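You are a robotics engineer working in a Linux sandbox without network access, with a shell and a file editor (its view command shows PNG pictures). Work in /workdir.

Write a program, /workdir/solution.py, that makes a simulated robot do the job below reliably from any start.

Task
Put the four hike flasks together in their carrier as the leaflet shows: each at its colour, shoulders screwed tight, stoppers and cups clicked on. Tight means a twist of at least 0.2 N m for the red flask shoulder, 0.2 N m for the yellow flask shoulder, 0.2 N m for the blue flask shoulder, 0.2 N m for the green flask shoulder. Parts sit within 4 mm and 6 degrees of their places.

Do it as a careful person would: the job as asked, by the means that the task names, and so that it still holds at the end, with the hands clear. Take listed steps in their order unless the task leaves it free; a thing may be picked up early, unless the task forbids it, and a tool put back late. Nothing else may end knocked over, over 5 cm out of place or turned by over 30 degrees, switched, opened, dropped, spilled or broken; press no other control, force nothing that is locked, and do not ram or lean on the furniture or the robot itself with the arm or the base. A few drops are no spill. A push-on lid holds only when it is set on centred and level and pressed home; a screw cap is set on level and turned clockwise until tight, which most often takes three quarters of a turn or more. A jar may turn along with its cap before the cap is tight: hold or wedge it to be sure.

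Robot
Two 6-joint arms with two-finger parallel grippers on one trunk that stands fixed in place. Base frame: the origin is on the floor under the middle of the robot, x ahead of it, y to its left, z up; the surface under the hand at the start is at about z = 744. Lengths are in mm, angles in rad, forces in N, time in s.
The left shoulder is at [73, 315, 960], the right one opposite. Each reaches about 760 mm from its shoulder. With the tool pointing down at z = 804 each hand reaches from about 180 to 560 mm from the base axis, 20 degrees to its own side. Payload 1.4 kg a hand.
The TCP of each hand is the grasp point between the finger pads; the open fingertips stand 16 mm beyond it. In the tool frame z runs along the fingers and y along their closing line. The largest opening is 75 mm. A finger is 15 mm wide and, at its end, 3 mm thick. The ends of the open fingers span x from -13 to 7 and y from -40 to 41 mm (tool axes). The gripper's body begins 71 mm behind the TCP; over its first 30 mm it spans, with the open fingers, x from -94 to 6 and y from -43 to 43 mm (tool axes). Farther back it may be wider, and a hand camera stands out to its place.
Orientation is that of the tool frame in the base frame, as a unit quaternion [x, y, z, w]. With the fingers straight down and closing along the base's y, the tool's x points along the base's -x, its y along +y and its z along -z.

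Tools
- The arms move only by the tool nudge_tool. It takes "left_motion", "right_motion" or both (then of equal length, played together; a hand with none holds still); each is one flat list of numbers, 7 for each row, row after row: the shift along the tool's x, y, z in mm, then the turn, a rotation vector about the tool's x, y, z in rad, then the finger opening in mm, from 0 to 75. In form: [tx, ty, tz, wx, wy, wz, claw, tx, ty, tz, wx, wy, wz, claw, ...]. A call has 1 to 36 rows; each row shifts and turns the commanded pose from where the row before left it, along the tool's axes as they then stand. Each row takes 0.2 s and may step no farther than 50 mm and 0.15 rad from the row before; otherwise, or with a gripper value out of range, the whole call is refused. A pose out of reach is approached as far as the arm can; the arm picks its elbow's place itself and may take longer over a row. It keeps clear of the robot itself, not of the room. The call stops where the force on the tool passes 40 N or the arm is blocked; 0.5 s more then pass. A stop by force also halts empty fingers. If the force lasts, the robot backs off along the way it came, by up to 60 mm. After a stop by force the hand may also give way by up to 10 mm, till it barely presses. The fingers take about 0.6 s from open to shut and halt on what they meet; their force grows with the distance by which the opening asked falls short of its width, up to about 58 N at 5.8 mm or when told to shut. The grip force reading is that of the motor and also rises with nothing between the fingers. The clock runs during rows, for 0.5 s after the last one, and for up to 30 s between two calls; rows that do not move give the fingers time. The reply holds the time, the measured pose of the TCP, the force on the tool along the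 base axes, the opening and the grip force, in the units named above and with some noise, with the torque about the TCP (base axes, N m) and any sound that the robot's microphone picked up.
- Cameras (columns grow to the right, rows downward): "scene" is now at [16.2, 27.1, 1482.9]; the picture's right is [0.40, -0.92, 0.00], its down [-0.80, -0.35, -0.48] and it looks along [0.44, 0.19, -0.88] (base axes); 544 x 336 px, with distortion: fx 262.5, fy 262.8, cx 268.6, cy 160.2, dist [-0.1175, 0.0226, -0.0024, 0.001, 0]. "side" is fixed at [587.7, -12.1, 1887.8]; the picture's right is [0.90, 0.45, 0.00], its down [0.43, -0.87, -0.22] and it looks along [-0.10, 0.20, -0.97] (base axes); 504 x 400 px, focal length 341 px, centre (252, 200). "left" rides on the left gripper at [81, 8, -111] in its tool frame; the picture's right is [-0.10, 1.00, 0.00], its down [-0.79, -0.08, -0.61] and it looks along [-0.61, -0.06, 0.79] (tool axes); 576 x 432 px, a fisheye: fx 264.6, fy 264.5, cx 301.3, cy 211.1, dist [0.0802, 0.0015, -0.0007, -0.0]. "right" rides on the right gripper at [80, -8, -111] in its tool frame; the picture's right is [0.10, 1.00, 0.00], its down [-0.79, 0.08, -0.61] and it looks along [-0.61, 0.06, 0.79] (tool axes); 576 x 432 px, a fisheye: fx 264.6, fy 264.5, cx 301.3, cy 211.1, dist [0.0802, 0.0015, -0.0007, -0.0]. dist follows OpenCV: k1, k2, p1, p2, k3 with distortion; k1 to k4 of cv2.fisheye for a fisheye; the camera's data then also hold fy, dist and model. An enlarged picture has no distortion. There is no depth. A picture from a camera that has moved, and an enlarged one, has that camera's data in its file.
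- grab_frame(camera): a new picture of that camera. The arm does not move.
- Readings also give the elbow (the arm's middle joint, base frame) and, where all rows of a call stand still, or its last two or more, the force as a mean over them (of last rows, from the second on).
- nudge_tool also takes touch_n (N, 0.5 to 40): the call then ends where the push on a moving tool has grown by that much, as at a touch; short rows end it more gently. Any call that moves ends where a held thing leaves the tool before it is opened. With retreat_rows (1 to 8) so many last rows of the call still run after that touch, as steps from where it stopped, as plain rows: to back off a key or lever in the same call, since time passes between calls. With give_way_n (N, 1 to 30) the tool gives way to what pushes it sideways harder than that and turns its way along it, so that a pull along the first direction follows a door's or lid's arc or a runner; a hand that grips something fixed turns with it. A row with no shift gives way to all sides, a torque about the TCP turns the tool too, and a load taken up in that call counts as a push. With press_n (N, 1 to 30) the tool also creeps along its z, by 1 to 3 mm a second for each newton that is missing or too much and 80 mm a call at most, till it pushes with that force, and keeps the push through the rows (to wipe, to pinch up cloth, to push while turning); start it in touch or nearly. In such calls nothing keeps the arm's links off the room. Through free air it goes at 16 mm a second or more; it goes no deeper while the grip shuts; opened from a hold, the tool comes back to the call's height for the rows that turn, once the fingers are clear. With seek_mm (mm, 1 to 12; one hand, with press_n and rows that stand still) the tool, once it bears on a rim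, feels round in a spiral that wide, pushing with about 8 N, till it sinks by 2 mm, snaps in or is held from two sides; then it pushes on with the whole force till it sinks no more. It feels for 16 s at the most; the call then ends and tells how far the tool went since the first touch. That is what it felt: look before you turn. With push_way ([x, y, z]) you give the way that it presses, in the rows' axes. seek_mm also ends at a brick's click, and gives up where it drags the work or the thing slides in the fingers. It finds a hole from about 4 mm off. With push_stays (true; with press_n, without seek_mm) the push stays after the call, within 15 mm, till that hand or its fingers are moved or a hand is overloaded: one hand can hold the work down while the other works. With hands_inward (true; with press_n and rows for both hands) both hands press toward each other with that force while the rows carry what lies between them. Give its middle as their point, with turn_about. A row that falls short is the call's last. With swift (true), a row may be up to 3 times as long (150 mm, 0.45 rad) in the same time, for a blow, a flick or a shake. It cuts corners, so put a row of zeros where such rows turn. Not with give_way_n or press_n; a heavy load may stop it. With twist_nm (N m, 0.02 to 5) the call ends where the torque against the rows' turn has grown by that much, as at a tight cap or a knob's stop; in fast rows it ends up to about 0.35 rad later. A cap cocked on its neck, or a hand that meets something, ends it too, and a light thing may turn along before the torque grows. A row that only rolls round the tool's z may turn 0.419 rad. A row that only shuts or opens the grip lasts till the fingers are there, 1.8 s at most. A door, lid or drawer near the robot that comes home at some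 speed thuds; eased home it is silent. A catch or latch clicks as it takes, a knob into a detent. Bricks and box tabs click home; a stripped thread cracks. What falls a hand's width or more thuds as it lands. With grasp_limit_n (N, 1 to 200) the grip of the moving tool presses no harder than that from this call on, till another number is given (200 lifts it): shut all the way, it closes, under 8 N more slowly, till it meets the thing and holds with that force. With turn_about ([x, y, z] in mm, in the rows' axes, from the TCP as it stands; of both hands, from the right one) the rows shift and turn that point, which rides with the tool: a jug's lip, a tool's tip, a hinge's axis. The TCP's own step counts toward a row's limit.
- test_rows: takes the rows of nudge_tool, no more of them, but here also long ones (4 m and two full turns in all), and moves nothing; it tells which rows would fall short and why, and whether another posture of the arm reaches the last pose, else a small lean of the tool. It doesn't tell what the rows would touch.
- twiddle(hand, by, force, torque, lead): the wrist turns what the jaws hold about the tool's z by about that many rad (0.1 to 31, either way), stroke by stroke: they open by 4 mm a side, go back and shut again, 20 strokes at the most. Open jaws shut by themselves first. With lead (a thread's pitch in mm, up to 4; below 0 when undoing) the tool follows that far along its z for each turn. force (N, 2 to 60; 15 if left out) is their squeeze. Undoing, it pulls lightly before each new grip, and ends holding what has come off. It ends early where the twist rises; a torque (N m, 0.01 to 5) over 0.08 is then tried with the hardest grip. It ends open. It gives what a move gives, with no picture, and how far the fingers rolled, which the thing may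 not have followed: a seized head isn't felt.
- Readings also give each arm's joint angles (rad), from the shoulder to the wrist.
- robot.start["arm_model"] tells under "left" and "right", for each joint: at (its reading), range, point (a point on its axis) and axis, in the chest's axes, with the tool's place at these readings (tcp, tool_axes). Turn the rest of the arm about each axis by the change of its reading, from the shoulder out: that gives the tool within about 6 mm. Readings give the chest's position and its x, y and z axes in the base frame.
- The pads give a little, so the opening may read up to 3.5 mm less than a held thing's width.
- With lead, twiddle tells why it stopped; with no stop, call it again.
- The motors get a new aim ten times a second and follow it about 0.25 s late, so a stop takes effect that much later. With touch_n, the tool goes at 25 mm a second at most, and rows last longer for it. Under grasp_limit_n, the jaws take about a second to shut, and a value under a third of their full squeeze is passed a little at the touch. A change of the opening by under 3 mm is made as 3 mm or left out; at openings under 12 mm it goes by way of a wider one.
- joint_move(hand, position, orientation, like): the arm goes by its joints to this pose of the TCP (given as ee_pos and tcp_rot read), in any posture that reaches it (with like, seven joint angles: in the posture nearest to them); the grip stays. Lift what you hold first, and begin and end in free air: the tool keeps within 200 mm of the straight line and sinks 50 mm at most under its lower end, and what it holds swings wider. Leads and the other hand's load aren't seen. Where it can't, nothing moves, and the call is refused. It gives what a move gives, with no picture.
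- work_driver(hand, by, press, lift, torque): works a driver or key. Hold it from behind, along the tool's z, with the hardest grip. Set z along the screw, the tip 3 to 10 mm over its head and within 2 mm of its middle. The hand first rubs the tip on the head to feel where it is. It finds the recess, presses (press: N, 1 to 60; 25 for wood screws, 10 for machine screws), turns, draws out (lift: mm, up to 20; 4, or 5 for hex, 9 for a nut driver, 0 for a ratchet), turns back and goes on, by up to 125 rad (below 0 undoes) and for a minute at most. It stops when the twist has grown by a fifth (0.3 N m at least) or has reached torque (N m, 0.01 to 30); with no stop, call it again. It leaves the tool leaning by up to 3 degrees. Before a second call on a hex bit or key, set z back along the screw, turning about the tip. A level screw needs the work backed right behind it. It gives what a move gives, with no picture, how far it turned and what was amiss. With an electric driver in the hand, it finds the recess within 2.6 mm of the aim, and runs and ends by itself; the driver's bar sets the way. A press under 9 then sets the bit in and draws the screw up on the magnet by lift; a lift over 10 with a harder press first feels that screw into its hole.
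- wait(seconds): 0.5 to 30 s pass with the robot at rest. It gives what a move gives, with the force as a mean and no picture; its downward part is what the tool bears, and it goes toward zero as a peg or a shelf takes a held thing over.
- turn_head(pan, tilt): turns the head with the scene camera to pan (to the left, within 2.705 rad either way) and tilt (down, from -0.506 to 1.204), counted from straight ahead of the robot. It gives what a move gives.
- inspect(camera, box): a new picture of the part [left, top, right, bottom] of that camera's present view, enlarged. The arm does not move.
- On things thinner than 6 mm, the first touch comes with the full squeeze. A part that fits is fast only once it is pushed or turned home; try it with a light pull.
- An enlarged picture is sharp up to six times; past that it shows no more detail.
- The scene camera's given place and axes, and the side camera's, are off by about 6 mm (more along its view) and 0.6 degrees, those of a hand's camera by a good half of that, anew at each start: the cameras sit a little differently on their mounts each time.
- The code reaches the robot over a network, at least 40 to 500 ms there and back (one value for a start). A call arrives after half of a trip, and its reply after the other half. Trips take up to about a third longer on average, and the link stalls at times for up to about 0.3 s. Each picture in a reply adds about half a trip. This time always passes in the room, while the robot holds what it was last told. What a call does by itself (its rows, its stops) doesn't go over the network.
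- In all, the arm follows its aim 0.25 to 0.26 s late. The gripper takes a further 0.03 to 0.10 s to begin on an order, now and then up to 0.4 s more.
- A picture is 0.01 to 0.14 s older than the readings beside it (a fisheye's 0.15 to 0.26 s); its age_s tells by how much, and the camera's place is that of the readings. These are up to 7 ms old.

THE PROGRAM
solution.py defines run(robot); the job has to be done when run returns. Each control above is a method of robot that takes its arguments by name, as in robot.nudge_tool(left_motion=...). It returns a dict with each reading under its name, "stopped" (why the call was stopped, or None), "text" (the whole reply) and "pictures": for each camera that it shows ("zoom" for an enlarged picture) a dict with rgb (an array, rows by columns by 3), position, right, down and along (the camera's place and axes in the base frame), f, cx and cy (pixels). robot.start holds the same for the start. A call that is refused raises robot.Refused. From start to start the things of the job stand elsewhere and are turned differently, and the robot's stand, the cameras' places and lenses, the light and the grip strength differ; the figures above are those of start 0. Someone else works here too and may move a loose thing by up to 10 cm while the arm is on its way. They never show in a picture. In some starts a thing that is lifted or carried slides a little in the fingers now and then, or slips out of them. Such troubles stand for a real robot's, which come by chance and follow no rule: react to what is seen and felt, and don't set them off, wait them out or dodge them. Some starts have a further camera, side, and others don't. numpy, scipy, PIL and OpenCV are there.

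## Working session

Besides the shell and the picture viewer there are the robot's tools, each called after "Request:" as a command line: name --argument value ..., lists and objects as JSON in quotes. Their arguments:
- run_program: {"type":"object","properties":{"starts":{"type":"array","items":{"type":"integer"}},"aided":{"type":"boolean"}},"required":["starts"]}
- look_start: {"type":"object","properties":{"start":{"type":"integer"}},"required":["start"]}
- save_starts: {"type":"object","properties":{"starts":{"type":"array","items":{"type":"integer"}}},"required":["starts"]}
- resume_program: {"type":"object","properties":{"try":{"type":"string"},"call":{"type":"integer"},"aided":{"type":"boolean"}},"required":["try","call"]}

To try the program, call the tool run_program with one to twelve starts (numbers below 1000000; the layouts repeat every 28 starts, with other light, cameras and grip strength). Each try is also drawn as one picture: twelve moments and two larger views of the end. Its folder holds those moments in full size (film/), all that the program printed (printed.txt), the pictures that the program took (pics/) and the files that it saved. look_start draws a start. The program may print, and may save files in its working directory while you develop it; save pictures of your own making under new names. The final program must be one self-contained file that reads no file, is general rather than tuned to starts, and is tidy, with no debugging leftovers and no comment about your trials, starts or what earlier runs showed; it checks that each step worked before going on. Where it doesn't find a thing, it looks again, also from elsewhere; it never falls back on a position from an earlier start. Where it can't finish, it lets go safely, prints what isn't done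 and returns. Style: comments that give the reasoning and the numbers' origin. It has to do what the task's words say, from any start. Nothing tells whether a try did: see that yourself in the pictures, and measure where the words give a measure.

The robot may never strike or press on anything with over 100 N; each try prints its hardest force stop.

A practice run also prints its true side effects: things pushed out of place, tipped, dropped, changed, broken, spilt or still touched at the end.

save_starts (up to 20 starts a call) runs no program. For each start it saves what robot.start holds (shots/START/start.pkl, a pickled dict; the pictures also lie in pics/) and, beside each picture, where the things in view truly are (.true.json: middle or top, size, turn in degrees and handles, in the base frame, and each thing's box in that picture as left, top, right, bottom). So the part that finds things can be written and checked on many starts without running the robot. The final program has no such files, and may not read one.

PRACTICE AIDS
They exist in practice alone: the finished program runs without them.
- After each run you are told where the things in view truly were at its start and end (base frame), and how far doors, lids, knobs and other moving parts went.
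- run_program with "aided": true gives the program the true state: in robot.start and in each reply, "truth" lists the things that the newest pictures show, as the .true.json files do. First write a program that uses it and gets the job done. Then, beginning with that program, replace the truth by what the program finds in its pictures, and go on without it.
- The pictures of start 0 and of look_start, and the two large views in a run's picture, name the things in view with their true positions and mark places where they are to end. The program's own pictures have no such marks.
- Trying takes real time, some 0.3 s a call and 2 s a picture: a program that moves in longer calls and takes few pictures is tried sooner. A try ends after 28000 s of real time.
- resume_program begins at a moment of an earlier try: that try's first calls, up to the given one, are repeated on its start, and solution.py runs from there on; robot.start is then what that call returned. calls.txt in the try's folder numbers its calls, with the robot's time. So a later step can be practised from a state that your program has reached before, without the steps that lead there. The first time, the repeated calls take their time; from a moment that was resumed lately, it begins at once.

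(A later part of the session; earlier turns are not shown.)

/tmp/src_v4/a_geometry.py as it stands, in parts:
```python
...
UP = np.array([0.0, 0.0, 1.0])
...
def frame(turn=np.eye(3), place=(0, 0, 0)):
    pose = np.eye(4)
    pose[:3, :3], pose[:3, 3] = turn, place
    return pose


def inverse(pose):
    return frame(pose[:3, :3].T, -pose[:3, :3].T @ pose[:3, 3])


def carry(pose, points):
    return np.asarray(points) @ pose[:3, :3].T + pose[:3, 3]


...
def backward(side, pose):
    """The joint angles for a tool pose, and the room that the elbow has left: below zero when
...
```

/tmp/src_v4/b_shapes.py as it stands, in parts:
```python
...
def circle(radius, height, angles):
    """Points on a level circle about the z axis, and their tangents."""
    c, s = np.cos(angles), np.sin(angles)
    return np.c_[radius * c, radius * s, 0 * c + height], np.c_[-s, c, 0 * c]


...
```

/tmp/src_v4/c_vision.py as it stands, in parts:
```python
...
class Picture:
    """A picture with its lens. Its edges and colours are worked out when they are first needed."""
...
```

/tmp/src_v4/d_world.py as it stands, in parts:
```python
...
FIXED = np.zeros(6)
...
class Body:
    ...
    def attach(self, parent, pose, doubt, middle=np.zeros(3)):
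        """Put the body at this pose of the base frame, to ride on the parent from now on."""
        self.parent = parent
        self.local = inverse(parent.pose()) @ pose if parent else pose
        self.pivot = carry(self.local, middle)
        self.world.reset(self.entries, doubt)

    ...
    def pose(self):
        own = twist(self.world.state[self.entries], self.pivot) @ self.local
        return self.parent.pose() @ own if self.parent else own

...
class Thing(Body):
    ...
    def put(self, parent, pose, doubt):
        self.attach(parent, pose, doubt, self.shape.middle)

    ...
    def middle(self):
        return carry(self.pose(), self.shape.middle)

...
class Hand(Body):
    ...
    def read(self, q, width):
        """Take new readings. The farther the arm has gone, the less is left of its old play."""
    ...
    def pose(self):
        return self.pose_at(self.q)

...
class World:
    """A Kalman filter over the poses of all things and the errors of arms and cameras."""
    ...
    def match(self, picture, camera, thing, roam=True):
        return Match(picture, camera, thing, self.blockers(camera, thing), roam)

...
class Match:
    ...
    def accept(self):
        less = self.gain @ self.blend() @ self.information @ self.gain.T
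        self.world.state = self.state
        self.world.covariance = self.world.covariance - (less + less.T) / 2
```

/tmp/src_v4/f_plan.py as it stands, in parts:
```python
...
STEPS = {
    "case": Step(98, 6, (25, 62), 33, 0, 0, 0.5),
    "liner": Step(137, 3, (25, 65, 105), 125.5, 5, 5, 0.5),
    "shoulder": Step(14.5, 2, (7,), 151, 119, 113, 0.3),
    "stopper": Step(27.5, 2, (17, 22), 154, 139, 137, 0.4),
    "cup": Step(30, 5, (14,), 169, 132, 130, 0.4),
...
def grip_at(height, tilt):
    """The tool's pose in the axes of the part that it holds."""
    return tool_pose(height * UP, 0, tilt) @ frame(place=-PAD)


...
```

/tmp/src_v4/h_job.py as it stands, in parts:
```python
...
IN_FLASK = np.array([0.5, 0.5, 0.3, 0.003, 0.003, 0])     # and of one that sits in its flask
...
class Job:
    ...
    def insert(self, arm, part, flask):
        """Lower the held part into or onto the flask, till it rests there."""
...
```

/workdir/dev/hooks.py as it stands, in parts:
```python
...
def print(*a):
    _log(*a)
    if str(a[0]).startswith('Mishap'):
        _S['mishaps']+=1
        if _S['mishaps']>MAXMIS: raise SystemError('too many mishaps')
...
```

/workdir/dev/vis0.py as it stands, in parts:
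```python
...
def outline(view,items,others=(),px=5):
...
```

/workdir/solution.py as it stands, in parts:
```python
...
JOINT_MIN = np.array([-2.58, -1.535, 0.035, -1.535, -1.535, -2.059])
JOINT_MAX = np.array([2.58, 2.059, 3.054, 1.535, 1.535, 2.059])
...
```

View /tmp/m2.png

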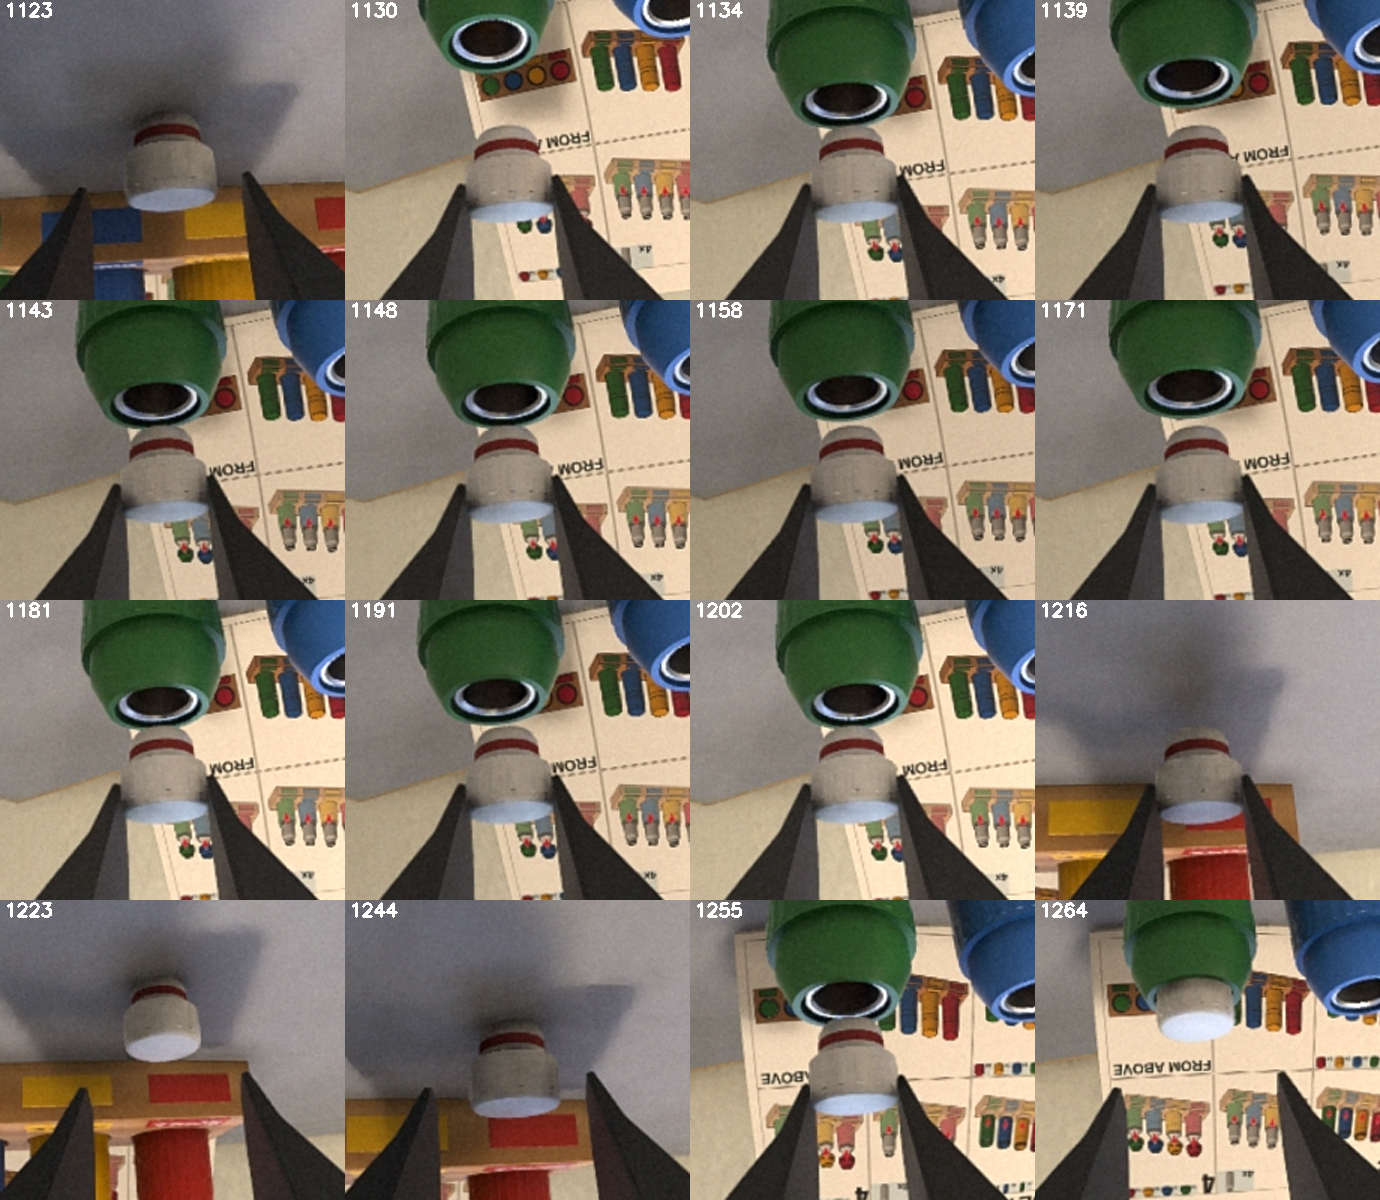

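```bash
cd /workdir; cat src/*.py > solution.py; cat >> solution.py <<'E'
def run(robot):
    np.set_printoptions(precision=2,suppress=True)
    r=robot.grab_frame(camera='left')
    p=r['pictures']['left']; print({k:v for k,v in p.items() if k in('position','along')})
    for t in r['truth']:
        if 'stopper' in t['name'] or 'green' in t['name'] or 'liner' in t['name']: print(t['name'],t['centre'],t['tilt'],t.get('box'))
    s=robot.start
    print([s[k] for k in s if k.startswith('left_')])
    cv2.imwrite('z.png',robot.inspect(camera='left',box=[220,90,400,240])['pictures']['zoom']['rgb'][...,::-1])
E
```

```text
(no output)
```

Request:
resume_program --try "061_start222" --call 1066 --aided true

```text
start 222: the program ran to its end; ended at 2748 s after 2 calls; force stops 0; side effects: flask stopper1 is still touched; picture: runs/062_start222/film.png
truly, at the start (base frame, mm): flask carrier middle [621.0, 172.0, 763.0], turned -105.0 degrees; red flask case middle [613.0, 413.0, 805.0], turned 103.0 degrees; flask liner middle [480.0, -93.0, 816.0], turned 6.0 degrees; yellow flask case middle [718.0, 475.0, 805.0], turned 109.0 degrees; flask liner middle [595.0, -226.0, 816.0], turned -30.0 degrees; blue flask case middle [548.0, 627.0, 805.0], turned -170.0 degrees; flask liner middle [559.0, -86.0, 816.0], turned 93.0 degrees; green flask case middle [520.0, 442.0, 805.0], turned 17.0 degrees; flask liner middle [507.0, -287.0, 816.0], turned 11.0 degrees; red flask shoulder middle [370.0, 438.0, 763.0], turned -86.0 degrees; flask stopper middle [496.0, 301.0, 758.0], turned -87.0 degrees; red flask cup middle [402.0, -280.0, 766.0], turned 125.0 degrees; yellow flask shoulder middle [367.0, 220.0, 763.0], turned 140.0 degrees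; flask stopper middle [489.0, 206.0, 758.0], turned 32.0 degrees; yellow flask cup middle [349.0, -137.0, 766.0], turned 25.0 degrees; blue flask shoulder middle [409.0, 571.0, 763.0], turned 127.0 degrees
truly, at the end (base frame, mm): flask carrier middle [621.0, 172.0, 763.0], turned -105.0 degrees; red flask case middle [662.0, 285.0, 812.0], turned -11.0 degrees; flask liner middle [662.0, 284.0, 828.0], turned -61.0 degrees; yellow flask case middle [640.0, 207.0, 812.0], turned -79.0 degrees; flask liner middle [620.0, 129.0, 828.0], turned -73.0 degrees; blue flask case middle [620.0, 130.0, 812.0], turned 3.0 degrees; flask liner middle [598.0, 54.0, 828.0], turned -11.0 degrees; green flask case middle [598.0, 54.0, 812.0], turned -143.0 degrees; flask liner middle [640.0, 207.0, 828.0], turned -58.0 degrees; red flask shoulder middle [662.0, 285.0, 883.0], turned 139.0 degrees; flask stopper middle [662.0, 284.0, 902.0], turned -84.0 degrees; red flask cup middle [402.0, -280.0, 766.0], turned 125.0 degrees; yellow flask shoulder middle [640.0, 207.0, 883.0], turned 10.0 degrees; flask stopper middle [604.0, 52.0, 916.0], turned 10.0 degrees; yellow flask cup middle [349.0, -137.0, 766.0], turned 25.0 degrees; blue flask shoulder middle [620.0, 130.0, 883.0], turned -38.0 degrees
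{'position': array([480.6, 125.6, 970.3]), 'along': array([ 0.82, -0.56, -0.07])}
flask liner [662.0, 284.0, 828.0] 0 None
flask liner [620.0, 129.0, 828.0] 0 None
flask liner [598.0, 54.0, 828.0] 0 None
green flask case [598.0, 54.0, 812.0] 0 None
flask liner [640.0, 207.0, 828.0] 0 None
flask stopper [662.0, 284.0, 902.0] 0 None
flask stopper [604.0, 52.0, 916.0] 2 None
[[593.1, 48.7, 955.9], [0.247, 0.878, -0.104, 0.397], [-0.2, -0.8, 3.8], [0.02, 0.01, -0.01], 30.5, 53.8, [0.426, 0.686, 0.0, 1.187, 0.424, 1.494, -0.087], [230.9, 223.0, 1164.0]]
```

```bash
cd /workdir; cp /tmp/final_v4.py solution.py; python - <<'E'
import json,numpy as np,glob
np.set_printoptions(precision=1,suppress=True)
def tcp(f):
    d=json.load(open(f)); R=np.array([d['right'],d['down'],d['along']]).T
    M=np.array([[-0.10,1,0],[-0.79,-0.08,-0.61],[-0.61,-0.06,0.79]]).T
    T=R@np.linalg.inv(M); return np.array(d['position'])+T@(np.array([-1,0,9])-[81,8,-111]), np.degrees(np.arccos(-T[2,2])), T[:,1]
for n in (1130,1134,1139,1143,1148,1154,1156,1158,1165,1167,1169,1171,1177,1181,1187,1191,1196,1198,1200,1202,1251,1255):
    print(n,*tcp('runs/061_start222/pics/%d_left.json'%n))
print(*tcp(glob.glob('runs/062_start222/pics/*_left.json')[-1]),glob.glob('runs/062_start222/pics/*_left.json'))
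E
```

```text
1130 [603.4  46.3 995.7] 47.52582487666239 [0.5 0.9 0. ]
1134 [600.6  44.8 967.2] 47.68845442307873 [0.5 0.9 0. ]
1139 [601.3  42.9 974.8] 48.68197882126587 [0.5 0.9 0. ]
1143 [602.7  42.6 965.5] 47.53949611675857 [0.5 0.9 0. ]
1148 [600.5  44.6 965.8] 47.836856685881976 [0.5 0.9 0. ]
1154 [598.3  47.5 969.8] 48.12858678843711 [0.5 0.9 0. ]
1156 [596.1  46.4 965.7] 47.73289757725904 [0.5 0.9 0. ]
1158 [595.9  44.1 971.8] 48.36577704889859 [0.5 0.9 0. ]
1165 [599.1  44.9 974.8] 48.488633894472045 [0.5 0.9 0. ]
1167 [603.7  42.6 966.3] 47.60398628834576 [0.5 0.9 0. ]
1169 [605.6  42.  972.2] 48.18048966450901 [0.5 0.9 0. ]
1171 [605.4  41.  969.6] 48.22434422087206 [0.5 0.9 0. ]
1177 [598.2  44.3 959.5] 46.85670024457337 [0.5 0.9 0. ]
1181 [594.7  47.3 969.4] 48.029468989113596 [0.5 0.9 0. ]
1187 [598.   44.6 974.8] 48.31551833184109 [0.5 0.9 0. ]
1191 [601.2  46.3 969.5] 47.91940274156948 [0.5 0.9 0. ]
1196 [598.   43.5 967.6] 47.77279858679267 [0.5 0.9 0. ]
1198 [597.4  40.3 966.7] 47.557971864082226 [0.5 0.9 0. ]
1200 [598.7  41.  969.8] 47.798707271023005 [0.5 0.9 0. ]
1202 [598.1  42.2 967.3] 47.57037240913236 [0.5 0.9 0. ]
1251 [606.7  42.5 998.4] 48.53811986884564 [ 0.2  1.  -0. ]
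1255 [602.3  43.1 966.6] 47.491163273990324 [ 0.2  1.  -0. ]
[600.2  44.7 951.8] 48.40203288340016 [0.5 0.9 0. ] ['runs/062_start222/pics/1138_left.json']
```

View /workdir/runs/062_start222/z.png

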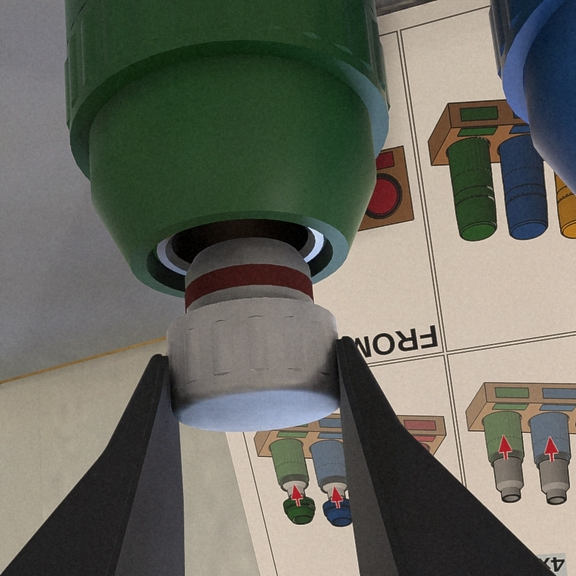

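```bash
cd /workdir; cat src/d_world.py
```

```text
# ---------------------------------------------------------------------------- what is where

# Standard deviations of a pose: three shifts and three turns in its parent's axes.
FIXED = np.zeros(6)
HEAD_MOUNT = np.array([6, 6, 10, 0.012, 0.012, 0.012])      # as the robot's data sheet says
HAND_MOUNT = np.array([4, 4, 4, 0.008, 0.008, 0.008])
BETWEEN_VIEWS = np.array([1.5, 1.5, 1, 0.005, 0.005, 0.01])  # how far two kept views disagree
RESTING = np.array([12, 12, 1, 0, 0, 0.2])                  # a fallen part, on the table,
LEANING = np.array([15, 15, 15, 0.2, 0.2, 0.15])            # against other things
IN_MOUTH = np.array([3, 3, 8, 0.1, 0.1, 0])                 # or in a flask
# How far each joint truly is from its reading: by an offset that stays all through a job,
# and by a play that changes with posture and load. Measured with the hand cameras.
JOINT_OFFSETS = np.array([0.012, 0.012, 0.035, 0.035, 0.03, 0.035])
JOINT_PLAY = np.array([0.002, 0.002, 0.003, 0.004, 0.004, 0.005])


class Body:
    """Something with a pose on a parent body. Six entries of the filter's state correct it."""

    def __init__(self, world, entries=6):
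        self.world, self.entries = world, world.new_entries(entries)
        self.parent, self.local, self.pivot = None, np.eye(4), np.zeros(3)

    def attach(self, parent, pose, doubt, middle=np.zeros(3)):
        """Put the body at this pose of the base frame, to ride on the parent from now on."""
        self.parent = parent
        self.local = inverse(parent.pose()) @ pose if parent else pose
        self.pivot = carry(self.local, middle)
        self.world.reset(self.entries, doubt)

    def rides_on(self, other):
        return self is other or bool(self.parent) and self.parent.rides_on(other)

    def doubt(self, more):
        self.world.covariance[self.entries, self.entries] += np.square(more)

    def pose(self):
        own = twist(self.world.state[self.entries], self.pivot) @ self.local
        return self.parent.pose() @ own if self.parent else own

    def columns(self, pivot):
        """How the body shifts and turns with each entry of the state."""
        columns = np.zeros((6, len(self.world.state)))
        above = np.eye(4)
        if self.parent:
            columns, above = self.parent.columns(pivot), self.parent.pose()
        centre = carry(above, self.pivot + self.world.state[self.entries[:3]])
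        columns[:3, self.entries[:3]] = above[:3, :3]
        columns[:, self.entries[3:]] = twist_columns(above[:3, :3].T, centre, pivot)
        return columns


class Thing(Body):
    """A part, the carrier or the leaflet. It has no parent while its place is unknown."""

    def __init__(self, world, kind, colour=None):
        super().__init__(world)
        self.kind, self.colour, self.shape = kind, colour, SHAPES[kind]

    def __str__(self):
        return f"{self.colour} {self.kind}" if self.colour in COLOURS else self.kind

    def put(self, parent, pose, doubt):
        self.attach(parent, pose, doubt, self.shape.middle)

    def loosen(self, shift):
        """The thing may have slid and turned on its support by about this much."""
        self.doubt(np.array([1, 1, 0, 0, 0, 1 / self.shape.reach]) * shift)

    def middle(self):
        return carry(self.pose(), self.shape.middle)

    def spine(self, pose):
        """Points along a part's axis, were it at this pose."""
        return carry(pose, np.outer(np.linspace(10, self.shape.height - 10, 5), UP))

    def distance(self, points):
        return self.shape.distance(carry(inverse(self.pose()), points))


class Hand(Body):
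    """Where a tool truly is: at the joint readings plus each joint's offset and play, and
    shifted as a whole."""

    def __init__(self, world, side):
        super().__init__(world, 15)
        self.side, self.camera = side, Body(world)
        self.q, self.width = np.zeros(6), 75.0
        self.snags = []  # the poses at which something has gone wrong
        self.gripper = Thing(world, "gripper")
        self.gripper.put(self, self.pose(), FIXED)
        # In the middle of the work space the readings are right but for some millimetres,
        # so there the shift makes up for what the offsets do.
        root = np.diag([*JOINT_OFFSETS, *JOINT_PLAY, 5, 5, 5])
        middle = np.array([0, 0.3, 1.6, 1.2, 0, 0])
        root[12:, :6] = -jacobian(side, middle, forward(side, middle)[0][:3, 3])[:3] * JOINT_OFFSETS
        world.covariance[np.ix_(self.entries, self.entries)] = root @ root.T

    def read(self, q, width):
        """Take new readings. The farther the arm has gone, the less is left of its old play."""
        keep = np.exp(-abs(q - self.q).sum() / 0.3)
        play, covariance = self.entries[6:12], self.world.covariance
        self.world.state[play] *= keep
        covariance[play] *= keep
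        covariance[:, play] *= keep
        covariance[play, play] += (1 - keep ** 2) * JOINT_PLAY ** 2
        self.q, self.width = q, width

    def error(self):
        return self.world.state[self.entries[:12]].reshape(2, 6).sum(axis=0)

    def shift(self):
        return self.world.state[self.entries[12:]]

    def pose(self):
        return self.pose_at(self.q)

    def pose_at(self, q):
        return shifted(forward(self.side, q + self.error())[0], self.shift())

    def joints_for(self, pose):
        """The readings at which the tool is truly at this pose, and their room to the limits."""
        q, room = backward(self.side, shifted(pose, -self.shift()))
        q = q - self.error()
        return q, min(room, (q - JOINT_MIN).min(), (JOINT_MAX - q).min())

    def columns(self, pivot):
        columns = np.zeros((6, len(self.world.state)))
        joints = jacobian(self.side, self.q + self.error(), pivot - self.shift())
        columns[:, self.entries] = np.hstack([joints, joints, np.eye(6, 3)])
        return columns

    def solids(self):
        pose = self.pose()
        fingers = [(shape, pose @ frame(place=(0, sign * self.width / 2, 0)))
                   for sign, shape in FINGERS.items()]
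        return fingers + [(self.gripper.shape, pose)]


class View:
    """A picture that is kept, as a camera that stays where it was, with the hands as they were."""

    def __init__(self, picture, camera):
        self.picture = Picture(picture.data, picture.cast)  # without its maps, which are bulky
        self.eye = camera.pose()
        self.hands = [solid for hand in camera.world.hands.values() for solid in hand.solids()]

    def pose(self):
        return self.eye

    def columns(self, pivot):
        return 0

    def solids(self):
        return self.hands


class World:
    """A Kalman filter over the poses of all things and the errors of arms and cameras."""

    def __init__(self):
        self.state, self.covariance = np.zeros(0), np.zeros((0, 0))
        self.random = np.random.default_rng(0)
        self.table, self.head = Body(self), Body(self)
        self.table.attach(None, frame(place=742 * UP), [0, 0, 8, 0, 0, 0])
        self.hands = {side: Hand(self, side) for side in ARM_BASE}
        self.carrier, self.leaflet = Thing(self, "carrier"), Thing(self, "leaflet")
        self.parts = [Thing(self, kind, "grey" if kind in ("liner", "stopper") else colour)
                      for kind in ("case", "liner", "shoulder", "stopper", "cup")
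                      for colour in COLOURS]

    def new_entries(self, count):
        self.state = np.pad(self.state, (0, count))
        self.covariance = np.pad(self.covariance, (0, count))
        return np.arange(len(self.state) - count, len(self.state))

    def reset(self, entries, doubt):
        self.state[entries] = self.covariance[entries] = self.covariance[:, entries] = 0
        self.covariance[entries, entries] = np.square(doubt)

    def known(self):
        return [thing for thing in (self.carrier, self.leaflet, *self.parts) if thing.parent]

    def blockers(self, camera, but):
        """All that may stand in the camera's way, as shapes with their poses."""
        found = [(thing.shape, thing.pose()) for thing in self.known() if thing is not but]
        for hand in [camera] if isinstance(camera, View) else self.hands.values():
            found += hand.solids() if but.kind != "gripper" else []
        return found + [(PLATE, np.eye(4))]

    def match(self, picture, camera, thing, roam=True):
        return Match(picture, camera, thing, self.blockers(camera, thing), roam)

    def room(self, points, but=None):
        """How far each point is from the nearest known thing."""
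        distances = [thing.distance(points) for thing in self.known() if not thing.rides_on(but)]
        return np.min(distances + [np.full(points.shape[:-1], np.inf)], axis=0)

    def scan(self, picture, camera, thing, stances, cells):
        """Poses on the table at which the picture looks most like the thing, best first.

        The outline is worked out once for each cell of the table and slid about in it."""
        blockers, eye, shape = self.blockers(camera, thing), camera.pose(), thing.shape
        places = np.c_[cells, np.full(len(cells), self.table.pose()[2, 3])]
        found = []
        for place, seen in zip(places, carry(inverse(eye), places + shape.middle)):
            if seen[2] < 30 or not picture.inside(picture.pixels(seen), -20):
                continue
            count = int(np.clip(CELL * picture.f / np.linalg.norm(seen) / 2.5, 8, 40))
            slides = ((np.arange(count) + 0.5) / count - 0.5) * CELL
            motions = np.array(box(slides, slides, *[[0]] * 4))
            for stance in stances:
                outline = Outline(picture, eye, shape, shifted(stance, place), blockers, 7)
                if outline.share < 0.4:
                    continue
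                colour = outline.colour_scores(motions, thing.colour)
                likely, colour = motions[colour > 0.35], colour[colour > 0.35]
                if len(likely):
                    scores = outline.edge_scores(likely, 2) * np.minimum(colour / 0.8, 1)
                    found.append((scores.max() * outline.share ** 0.3,
                                  shifted(outline.pose, likely[scores.argmax(), :3])))
        return [pose for score, pose in sorted(found, key=lambda f: -f[0])[:60] if score > 0.2]

    def search(self, picture, camera, things, stances, cells):
        """Find these like things in the picture, among the cells of the table."""
        poses = self.scan(picture, camera, things[0], stances, cells)
        for thing in things:
            def fitted(pose):
                thing.put(self.table, pose, [50, 50, 0, 0, 0, 0.3])
                return self.match(picture, camera, thing, roam=False)
            free = [pose for pose in poses if self.room(carry(pose, thing.shape.middle), thing) > 9]
            match = fitted(max(free[:8], key=lambda pose: fitted(pose).rank)) if free else None
            if match and match.good:
                match.accept()
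            else:
                thing.parent = None

    def fit_views(self, part, views):
        """Fit the part to one view after the other. Gives how much they speak for it."""
        evidence = 0
        for view in views:
            part.doubt(BETWEEN_VIEWS)
            match = self.match(view.picture, view, part)
            evidence += match.evidence
            if match.good:
                match.accept()
            elif evidence < -0.1:
                break
        return evidence

    def has_room(self, part):
        """Whether the part stays out of the table, the leaflet and the other parts. It may well
        touch them, even with an end, so only the inner stretch of its axis has to keep off."""
        pose = part.pose()
        return pose[2, 3] - part.shape.extent(-pose[2, :3]) > self.table.pose()[2, 3] - 8 and all(
            other.distance(part.spine(pose)[1:-1]).min() > part.shape.radius / 3
            for other in self.known() if other not in (part, self.carrier))

    def judge(self, part, guesses, views, least):
        """Put the part by the one of these guesses (pose and doubt) that the views bear out best,
        if with at least this evidence. That a part leans on something is less likely than that
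        it rests on the table, and such a fit has more freedom, so it counts less."""
        state, covariance, most = self.state, self.covariance, least
        best = state, covariance, None, part.local, part.pivot
        for pose, doubt in guesses:
            self.state, self.covariance = state.copy(), covariance.copy()
            part.put(self.table, pose, doubt)
            evidence = self.fit_views(part, views) * (0.8 if doubt is LEANING else 1)
            if evidence > most and (doubt is IN_MOUTH or self.has_room(part)):
                most = evidence
                best = self.state, self.covariance, self.table, part.local, part.pivot
        self.state, self.covariance, part.parent, part.local, part.pivot = best


CELL = 50.0
ALL_CELLS = np.array(box(np.arange(150, 901, CELL), np.arange(-450, 901, CELL)))
WORK_MIDDLE = np.array([525.0, 225.0])


def cells_around(place, radius):
    """The cells that cover the work area within this radius of a place."""
    return ALL_CELLS[np.linalg.norm(ALL_CELLS - place[:2], axis=1) < radius + CELL * 0.7]


class Match:
    """A thing's outline fitted to a picture: an iterated update of the filter, which takes
    effect only when it is accepted. With roam, the thing may be anywhere within its doubt."""

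    def __init__(self, picture, camera, thing, blockers, roam):
        self.picture, self.camera, self.thing, self.blockers = picture, camera, thing, blockers
        self.world, self.roam = thing.world, roam
        self.before = self.state = self.world.state
        self.flaw = np.zeros(6)  # the part of the thing's motion that is put down to errors
        self.score = self.rank = self.evidence = 0.0
        self.good = False
        self.visible = self.redraw()
        plain = self.outline.share > 0.7 and self.outline.scale * thing.shape.width > 9
        if self.visible and (not roam or self.capture()):
            self.fit()
        self.gone = plain and self.score < 0.3  # it should be in plain sight, and is not
        self.world.state = self.before

    def relative(self, thing, pivot):
        return thing.columns(pivot) - self.camera.columns(pivot)

    def redraw(self):
        """Draw the outline at the present guess. False if too little of it is in sight."""
        self.world.state, thing = self.state, self.thing
        pose = twist(self.flaw, thing.middle()) @ thing.pose()
        outline = Outline(self.picture, self.camera.pose(), thing.shape, pose, self.blockers)
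        # Blur and lens shift an edge by some 0.4 px, the shapes are off by some 0.15 mm.
        # That also errs the thing's size, and so its distance, and its turn.
        error = np.hypot(0.4 / outline.scale, 0.15)
        depth = np.r_[outline.pivot - outline.eye, 0, 0, 0] * error / thing.shape.width
        turn = 2 * error / thing.shape.reach
        self.noise = np.diag([error ** 2] * 3 + [turn ** 2] * 3) + np.outer(depth, depth)
        columns = self.relative(thing, outline.pivot)
        self.outline, self.gain = outline, self.world.covariance @ columns.T
        self.spread = columns @ self.gain + self.noise
        self.moved = columns @ (self.state - self.before) + self.flaw
        return len(outline.pixels) >= (12 if outline.share > 0.25 else 50)

    def move_to(self, motion):
        weights = np.linalg.solve(self.spread, motion)
        self.state, self.flaw = self.before + self.gain @ weights, self.noise @ weights
        return self.redraw()

    def capture(self):
        """Get near the right edges: try many likely poses, then more around the best ones."""
        values, vectors = np.linalg.eigh(self.spread - self.noise)
        root = vectors * np.sqrt(np.maximum(values, 0))
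        blur = np.sqrt(np.mean(np.sum((self.outline.motion @ root) ** 2, axis=(1, 2))) / 2)
        width, best, random = 1.5, np.zeros((1, 6)), self.world.random
        while blur * width > 0.7:
            tries = best[random.integers(len(best), size=3000)]
            tries = np.vstack([best, tries + width * random.normal(size=tries.shape)])
            motions, slack = tries @ root.T - self.moved, 5 if blur * width > 15 else 2
            scores = (self.outline.edge_scores(motions, slack)
                      + 0.3 * self.outline.colour_scores(motions, self.thing.colour))
            if self.thing is self.world.carrier and blur * width > 6 * self.outline.scale:
                scores += 3 * self.company_scores(motions, slack)
            best = tries[np.argsort(0.002 * (tries ** 2).sum(axis=1) - scores)[:20]]
            if not self.move_to(root @ best[0]):
                return False
            width /= 2.5
        return True

    def company_scores(self, motions, slack):
        """While the camera's own pose is in doubt, all other things in view help to find it."""
        scores = [np.zeros(len(motions))]
        for other in self.world.known():
            outline = Outline(self.picture, self.camera.pose(), other.shape, other.pose(), (), 8)
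            if outline.share > 0.5:
                along = self.relative(other, outline.pivot) @ self.gain @ np.linalg.inv(self.spread)
                scores.append(outline.edge_scores(motions @ along.T, slack))
        return np.mean(scores, axis=0)

    def fit(self):
        """Draw each outline point to the likeliest edge across it, in ever narrower bands."""
        for reach in (4, 3, 2, 2):
            outline = self.outline
            grain = max(1.0, 0.35 * outline.scale)  # in a close view, 0.35 mm count as a pixel
            offsets, strengths = self.picture.edges_across(outline.pixels, outline.normals,
                                                           int(reach * grain) + 2)
            rows = np.einsum("pd,pdk->pk", outline.normals, outline.motion)
            step, each = np.zeros(6), np.arange(len(rows))
            for narrow in (0.6, 0.5, 0.4):
                miss = offsets - (rows @ step)[:, None]
                likely = strengths ** 2 * np.exp(-0.5 * (miss / (narrow * reach * grain)) ** 2)
                chosen = each, likely.argmax(axis=1)
                trust = likely[chosen] / (likely[chosen] + 0.08)
                # Neighbouring points share their errors, so they count as 60 at the most.
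                weighted = rows.T * trust * min(1, 60 / len(rows)) / (0.2 * reach * grain) ** 2
                self.information = weighted @ rows
                pull = weighted @ offsets[chosen] + self.information @ self.moved
                step = self.spread @ self.blend() @ pull - self.moved
            if not self.move_to(self.moved + step):
                return
        support = np.mean((abs(miss[chosen]) < 1.2 * grain) & (trust > 0.2))
        tint = self.outline.colour_scores(np.zeros((1, 6)), self.thing.colour)[0]
        if any(part.parent is self.thing is self.world.carrier for part in self.world.parts):
            tint = max(tint, 0.6)  # the cases in it may hide or shade all its labels
        surprise = np.sqrt(self.moved @ np.linalg.solve(self.spread, self.moved))
        # A thing that is only followed need not prove its colours, as the hand may shade it.
        self.score = support * min(tint / 0.7 + 0.35 * self.roam, 1)
        self.rank = support * tint * self.outline.share ** 0.5  # to choose between places
        self.evidence = (support * min(tint / 0.7, 1) - 0.5) * self.outline.length
        self.good = self.score > 0.5 and surprise < 6

    def blend(self):
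        return np.linalg.inv(np.eye(6) + self.information @ self.spread)

    def accept(self):
        less = self.gain @ self.blend() @ self.information @ self.gain.T
        self.world.state = self.state
        self.world.covariance = self.world.covariance - (less + less.T) / 2
```

```bash
cd /workdir; cat dev/load.py; cat > dev/q222.py <<'E'
import sys; sys.path.insert(0,'/workdir'); sys.dont_write_bytecode=True
import glob,json
exec(''.join(open(f).read() for f in sorted(glob.glob('/workdir/src/*.py'))))
np.set_printoptions(precision=1,suppress=True,linewidth=200)
def pic(run,n):
    f=glob.glob('/workdir/runs/%s/pics/%d_*.png'%(run,n))[0]
    d={k:(np.array(v) if isinstance(v,list) else v) for k,v in json.load(open(f[:-3]+'json')).items()}
    d['rgb']=cv2.imread(f)[...,::-1].copy(); return Picture(d)
MOUNT={'left':frame(Rotation.from_matrix(np.array([[-0.10,1,0],[-0.79,-0.08,-0.61],[-0.61,-0.06,0.79]]).T).as_matrix(),(81,8,-111)),
 'right':frame(Rotation.from_matrix(np.array([[0.10,1,0],[-0.79,0.08,-0.61],[-0.61,0.06,0.79]]).T).as_matrix(),(80,-8,-111))}
def held(P,kind,tilt,width,doubt,side='left',colour=None):
    w=World(); h=w.hands[side]; T=P.pose_read@inverse(MOUNT[side]); h.read(backward(side,T)[0],width)
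    h.camera.attach(h,h.pose()@MOUNT[side],FIXED)
    p=next(p for p in w.parts if p.kind==kind and p.colour in(colour,'grey'))
    p.attach(h,h.pose()@inverse(grip_at(STEPS[kind].grip,tilt)),doubt,STEPS[kind].grip*UP)
    return w,h,p
def own(h,p):
    o=inverse(h.pose())@p.pose(); return carry(o,STEPS[p.kind].grip*UP),o[:3,3],np.degrees(np.arctan2(o[0,2],-o[2,2])).round(1),np.degrees(o[1,2]).round(1),np.linalg.norm(p.middle()-h.camera.pose()[:3,3]).round(1)
if __name__=='__main__':
  for n,wd in((1118,56),(1123,56),(1129,30.5),(1130,30.5),(1134,30.5),(1139,30.5),(1143,30.5),(1171,30.5),(1202,30.5),(1216,30.5),(1244,56),(1250,30.5),(1251,30.5),(1255,30.5)):
    P=pic('061_start222',n); w,h,p=held(P,'stopper',.8,wd,[8,5,8,.03,.08,.03])
    m=w.match(P,h.camera,p); m.accept(); print(n,round(m.score,2),round(m.outline.share,2),len(m.outline.pixels),*own(h,p))
E
python dev/q222.py
```

```text
import glob,pickle,time,sys,os
os.environ.setdefault('OMP_NUM_THREADS','1'); os.environ.setdefault('OPENBLAS_NUM_THREADS','1')
for _f in sorted(glob.glob('/workdir/src/*.py')): exec(compile(open(_f).read(),_f,'exec'))
np.set_printoptions(precision=2,suppress=True,linewidth=170); cv2.setNumThreads(1)
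def paint(pic,outs,s=1,labels=None):
    im=cv2.resize(pic.rgb[...,::-1],None,fx=s,fy=s,interpolation=cv2.INTER_CUBIC)
    for k,o in enumerate(outs):
        for u,v in (o.pixels+.5)*s-.5: cv2.circle(im,(int(round(u)),int(round(v))),1,(255,0,255),-1)
        if labels and len(o.pixels): cv2.putText(im,labels[k],tuple((o.pixels.mean(0)*s).astype(int)),0,.45,(255,255,0),1)
    return im
def grid(ims,n):
    h=max(i.shape[0] for i in ims); w=max(i.shape[1] for i in ims); ims=[np.pad(i,((0,h-i.shape[0]),(0,w-i.shape[1]),(0,0))) for i in ims]
    while len(ims)%n: ims.append(0*ims[0])
    return np.vstack([np.hstack(ims[i:i+n]) for i in range(0,len(ims),n)])
def true_of(T,th):
    c=[t for t in T if t['name'].endswith(th.kind) and (th.colour not in COLOURS or t['name'].startswith(th.colour))]
    return min(c,key=lambda t:np.linalg.norm(t['centre']-th.middle())) if c else None
def replay(run,n):
    """world, picture and camera of the look at call n"""
    from PIL import Image
    W=World(); TH=[W.carrier,W.leaflet]+W.parts
    S=[s for s in pickle.load(open(run+'/snap.pkl','rb')) if s['side']]
    P=sorted([p for p in glob.glob(run+'/pics/*.png') if ('left' in p or 'right' in p) and not os.path.basename(p).startswith('000')],key=lambda p:(int(os.path.basename(p).split('_')[0]),p))
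    s,p=next((s,p) for s,p in zip(S,P[-len(S):]) if s['n']==n)
    for side,(q,e,sh,w) in s['hands'].items():
        h=W.hands[side]; h.q=q; h.width=w; W.state[h.entries]=np.r_[e,np.zeros(6),sh]
    W.covariance*=1e-4; W.table.attach(None,frame(place=s['table']*UP),FIXED); h=W.hands[s['side']]
    for th,(pose,par) in zip(TH,s['things']):
        if par!='NoneType': th.put({'Hand':h,'Thing':W.carrier}.get(par,W.table),pose,np.r_[1,1,.3,.003,.003,.003])
    h.camera.attach(h,s['cam'],FIXED)
    return W,Picture(dict(s['data'],rgb=np.array(Image.open(p).convert('RGB')))),h.camera,s
def load_pic(run,n,name):
    import json
    from PIL import Image
    d=json.load(open('%s/pics/%03d_%s.json'%(run,n,name))); d['rgb']=np.array(Image.open('%s/pics/%03d_%s.png'%(run,n,name)).convert('RGB')); return d
def snaps(run): return pickle.load(open(run+'/snap.pkl','rb'))
def world_of(s,P=(1,1,.3,.003,.003,.003)):
    W=World(); TH=[W.carrier,W.leaflet]+W.parts; set_hands(W,s)
    W.covariance*=1e-4; W.table.attach(None,frame(place=s['table']*UP),FIXED)
    for th,(pose,par) in zip(TH,s['things']):
        if par not in('NoneType','Hand'): th.put({'Thing':W.carrier}.get(par,W.table),pose,np.array(P))
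    return W
def set_hands(W,s):
    for side,(q,e,sh,w) in s['hands'].items():
        h=W.hands[side]; h.q=q; h.width=w; W.state[h.entries]=np.r_[e,np.zeros(6),sh]
def view_of(W,run,s):
    set_hands(W,s)
    if s['side']:
        h=W.hands[s['side']]; h.camera.attach(h,s['cam'],np.r_[.5,.5,.5,.002,.002,.002]); return Picture(dict(s['data'],rgb=load_pic(run,pic_no(run,s),s['side'])['rgb'])),h.camera
    N=pic_no(run,s); W.head.attach(None,s['cam'],np.r_[.5,.5,.5,.0005,.0005,.0005]); return Picture(stitch([load_pic(run,k,'zoom') for k in N])),W.head
def pic_no(run,s):
    S=[x['n'] for x in snaps(run) if x['side']==s['side']]; i=S.index(s['n'])
    P=sorted(int(os.path.basename(p).split('_')[0]) for p in glob.glob(run+'/pics/*_%s.png'%(s['side'] or 'zoom'))); P=[p for p in P if p]
    return P[i] if s['side'] else P[9*i:9*i+9]
1118 0.91 1.0 90 [21.1 -2.1 38. ] [39.4 -2.3 58.6] -41.6 0.5 166.8
1123 0.84 1.0 113 [5.6 2.2 6.3] [24.   2.1 26.7] -42.1 0.2 143.3
1129 0.72 0.85 95 [ 0.7 -0.3  5.7] [18.9 -0.4 26.3] -41.5 0.2 145.4
1130 0.74 0.87 97 [ 0.6 -0.4  5.8] [18.9 -0.5 26.3] -41.6 0.2 145.5
1134 0.77 0.86 96 [ 0.6 -0.4  5.9] [18.9 -0.6 26.4] -41.7 0.3 145.5
1139 0.81 0.85 94 [ 0.2 -0.3  6.4] [18.4 -0.5 27. ] -41.4 0.5 146.3
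1143 0.83 0.86 95 [ 0.4 -0.4  6.2] [18.5 -0.5 26.9] -41.3 0.2 146.0
1171 0.81 0.85 94 [ 0.1 -0.4  6.5] [17.9 -0.6 27.5] -40.3 0.3 146.7
1202 0.78 0.86 95 [ 0.3 -0.4  6.2] [18.  -0.5 27.2] -40.3 0.2 146.3
1216 0.78 0.86 95 [ 0.6 -0.3  5.6] [18.4 -0.4 26.5] -40.4 0.3 145.6
1244 0.78 1.0 111 [2.5 1.7 6.2] [20.9  1.8 26.7] -42.0 -0.1 144.8
1250 0.73 0.87 97 [ 3.6 -0.4  6.4] [22.1 -0.5 26.8] -42.1 0.3 144.4
1251 0.73 0.87 97 [ 3.6 -0.3  6.4] [22.1 -0.5 26.8] -42.1 0.3 144.4
1255 0.74 0.89 101 [ 4.  -0.3  5.9] [22.5 -0.4 26.2] -42.4 0.2 143.8
```

```bash
cd /workdir; cat > dev/q223.py <<'E'
__name__='x'
exec(open('/workdir/dev/q222.py').read())
ims=[]
for n in (1130,1134,1143,1148,1158,1171,1181,1191,1202,1251,1255):
    P=pic('061_start222',n); w,h,p=held(P,'stopper',.73,30.5,[8,5,8,.03,.08,.03])
    m0=m=w.match(P,h.camera,p); m.accept()
    c=next(x for x in w.parts if x.kind=='case' and x.colour=='green'); s=next(x for x in w.parts if x.kind=='shoulder' and x.colour=='green')
    hh=189 if n in(1130,1251) else 165
    c.attach(h,p.pose()@frame(place=(0,0,-hh)),[8,8,8,.03,.05,.03],150*UP); s.put(c,c.pose()@frame(place=113*UP),IN_FLASK)
    sc=[]; O=[m0.outline]
    for t in (s,c,s):
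        m=w.match(P,h.camera,t); sc.append((round(m.score,2),m.good)); O.append(m.outline)
        if m.good: m.accept()
    rel=inverse(p.pose())@s.pose()
    print(n,sc,'mouth in stopper axes',carry(rel,40*UP),'axis',np.degrees(rel[:3,2]),'foot in flask',inverse(rel)[:3,3], 'foot of case',carry(rel,-113*UP))
    if n in(1134,1255):
        im=cv2.resize(P.rgb[...,::-1],None,fx=2,fy=2,interpolation=cv2.INTER_CUBIC)
        for o in O:
            for u,v in (o.pixels+.5)*2-.5: cv2.circle(im,(int(round(u)),int(round(v))),1,(255,0,255),-1)
        ims.append(im[:600,250:950])
cv2.imwrite('/tmp/m3.png',np.hstack(ims))
E
python dev/q223.py
```

```text
1130 [(np.float64(0.7), np.True_), (0.0, False), (np.float64(0.65), np.True_)] mouth in stopper axes [ -1.1  -5.  -43.3] axis [-0.6 -0.9 57.3] foot in flask [ 1.6  5.7 83.2] foot of case [   0.6   -2.6 -196.2]
1134 [(np.float64(0.72), np.True_), (0.0, False), (np.float64(0.72), np.True_)] mouth in stopper axes [ -2.4  -0.7 -11.2] axis [-0.3  0.1 57.3] foot in flask [ 2.5  0.6 51.2] foot of case [  -1.6   -1.  -164.2]
1143 [(np.float64(0.73), np.True_), (0.0, False), (np.float64(0.71), np.True_)] mouth in stopper axes [ -4.5  -0.7 -10.2] axis [-0.3  0.2 57.3] foot in flask [ 4.5  0.7 50.1] foot of case [  -3.6   -1.2 -163.1]
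1148 [(np.float64(0.74), np.True_), (0.0, False), (np.float64(0.75), np.True_)] mouth in stopper axes [ -2.5   1.1 -11.3] axis [ 0.6  0.1 57.3] foot in flask [ 2.4 -1.2 51.3] foot of case [  -4.     0.7 -164.3]
1158 [(np.float64(0.76), np.True_), (0.0, False), (np.float64(0.76), np.True_)] mouth in stopper axes [ -0.5  -0.1 -15.8] axis [ 0.6  0.6 57.3] foot in flask [ 0.4 -0.  55.8] foot of case [  -2.3   -1.6 -168.8]
1171 [(np.float64(0.73), np.True_), (0.0, False), (np.float64(0.73), np.True_)] mouth in stopper axes [ -8.7  -0.4 -13.2] axis [ 1.1  0.5 57.3] foot in flask [ 8.4  0.3 53.4] foot of case [ -11.7   -1.6 -166.2]
1181 [(np.float64(0.57), np.True_), (0.0, False), (np.float64(0.57), np.True_)] mouth in stopper axes [  3.2  -0.8 -15.4] axis [ 6.3 -0.5 56.9] foot in flask [-4.9  1.  55. ] foot of case [ -13.5    0.5 -167.5]
1191 [(np.float64(0.56), np.True_), (0.0, False), (np.float64(0.56), np.True_)] mouth in stopper axes [ -0.6  -3.7 -16.6] axis [ 6.  -0.8 57. ] foot in flask [-1.2  3.9 56.5] foot of case [ -16.6   -1.4 -168.7]
1202 [(np.float64(0.78), np.True_), (0.0, False), (np.float64(0.75), np.True_)] mouth in stopper axes [ -1.5   2.5 -11.7] axis [ 1.1  0.7 57.3] foot in flask [ 1.2 -2.6 51.7] foot of case [  -4.4    0.7 -164.7]
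1251 [(np.float64(0.69), np.True_), (0.0, False), (np.float64(0.7), np.True_)] mouth in stopper axes [ -3.    2.2 -44.4] axis [ 1.6  1.7 57.2] foot in flask [ 1.8 -3.5 84.3] foot of case [  -7.2   -2.4 -197.2]
1255 [(np.float64(0.58), np.True_), (0.0, False), (np.float64(0.71), np.True_)] mouth in stopper axes [-0.2 -0.9 -9.5] axis [-0.   0.  57.3] foot in flask [ 0.2  0.9 49.5] foot of case [  -0.1   -0.9 -162.5]
```

View /tmp/m3.png

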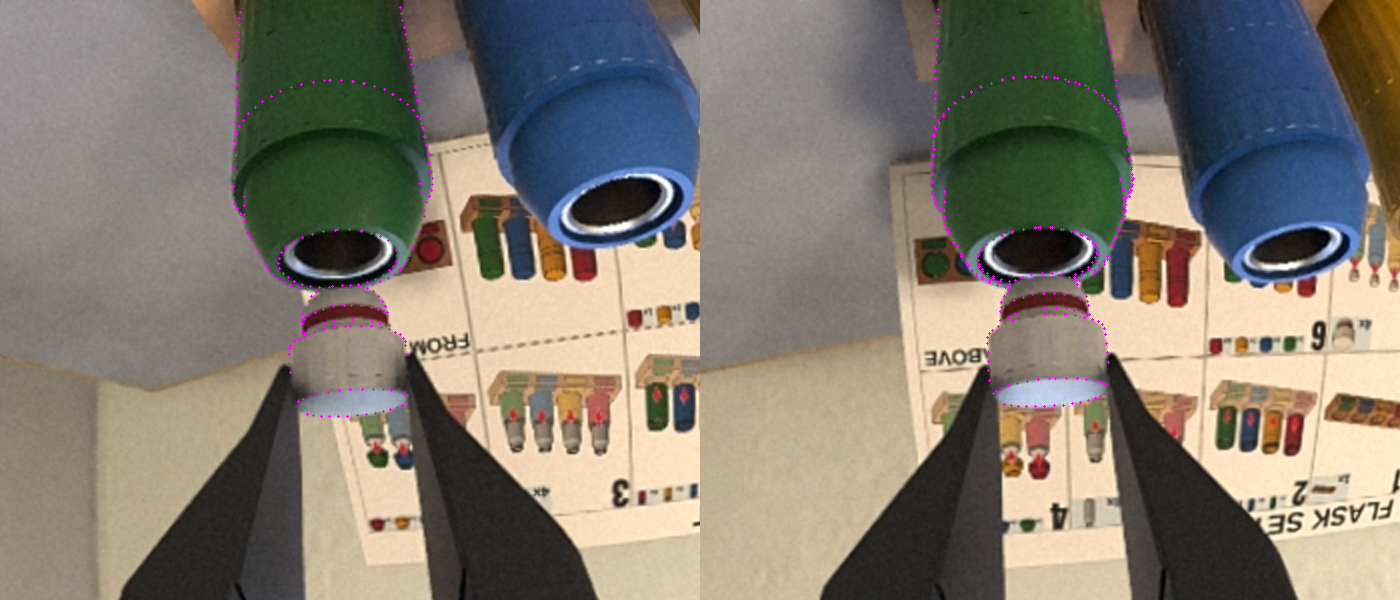

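```bash
cd /workdir; cat src/*.py > solution.py; cat >> solution.py <<'E'
def run(robot):
    np.set_printoptions(precision=2,suppress=True)
    print(robot.start['text'])
    print(JOINT_MIN,JOINT_MAX)
    ims=[robot.grab_frame(camera=c)['pictures'][c]['rgb'][...,::-1] for c in('scene','left')]
    cv2.imwrite('z.png',np.hstack([cv2.resize(i,(int(i.shape[1]*432/i.shape[0]),432)) for i in ims]))
E
```

```text
(no output)
```

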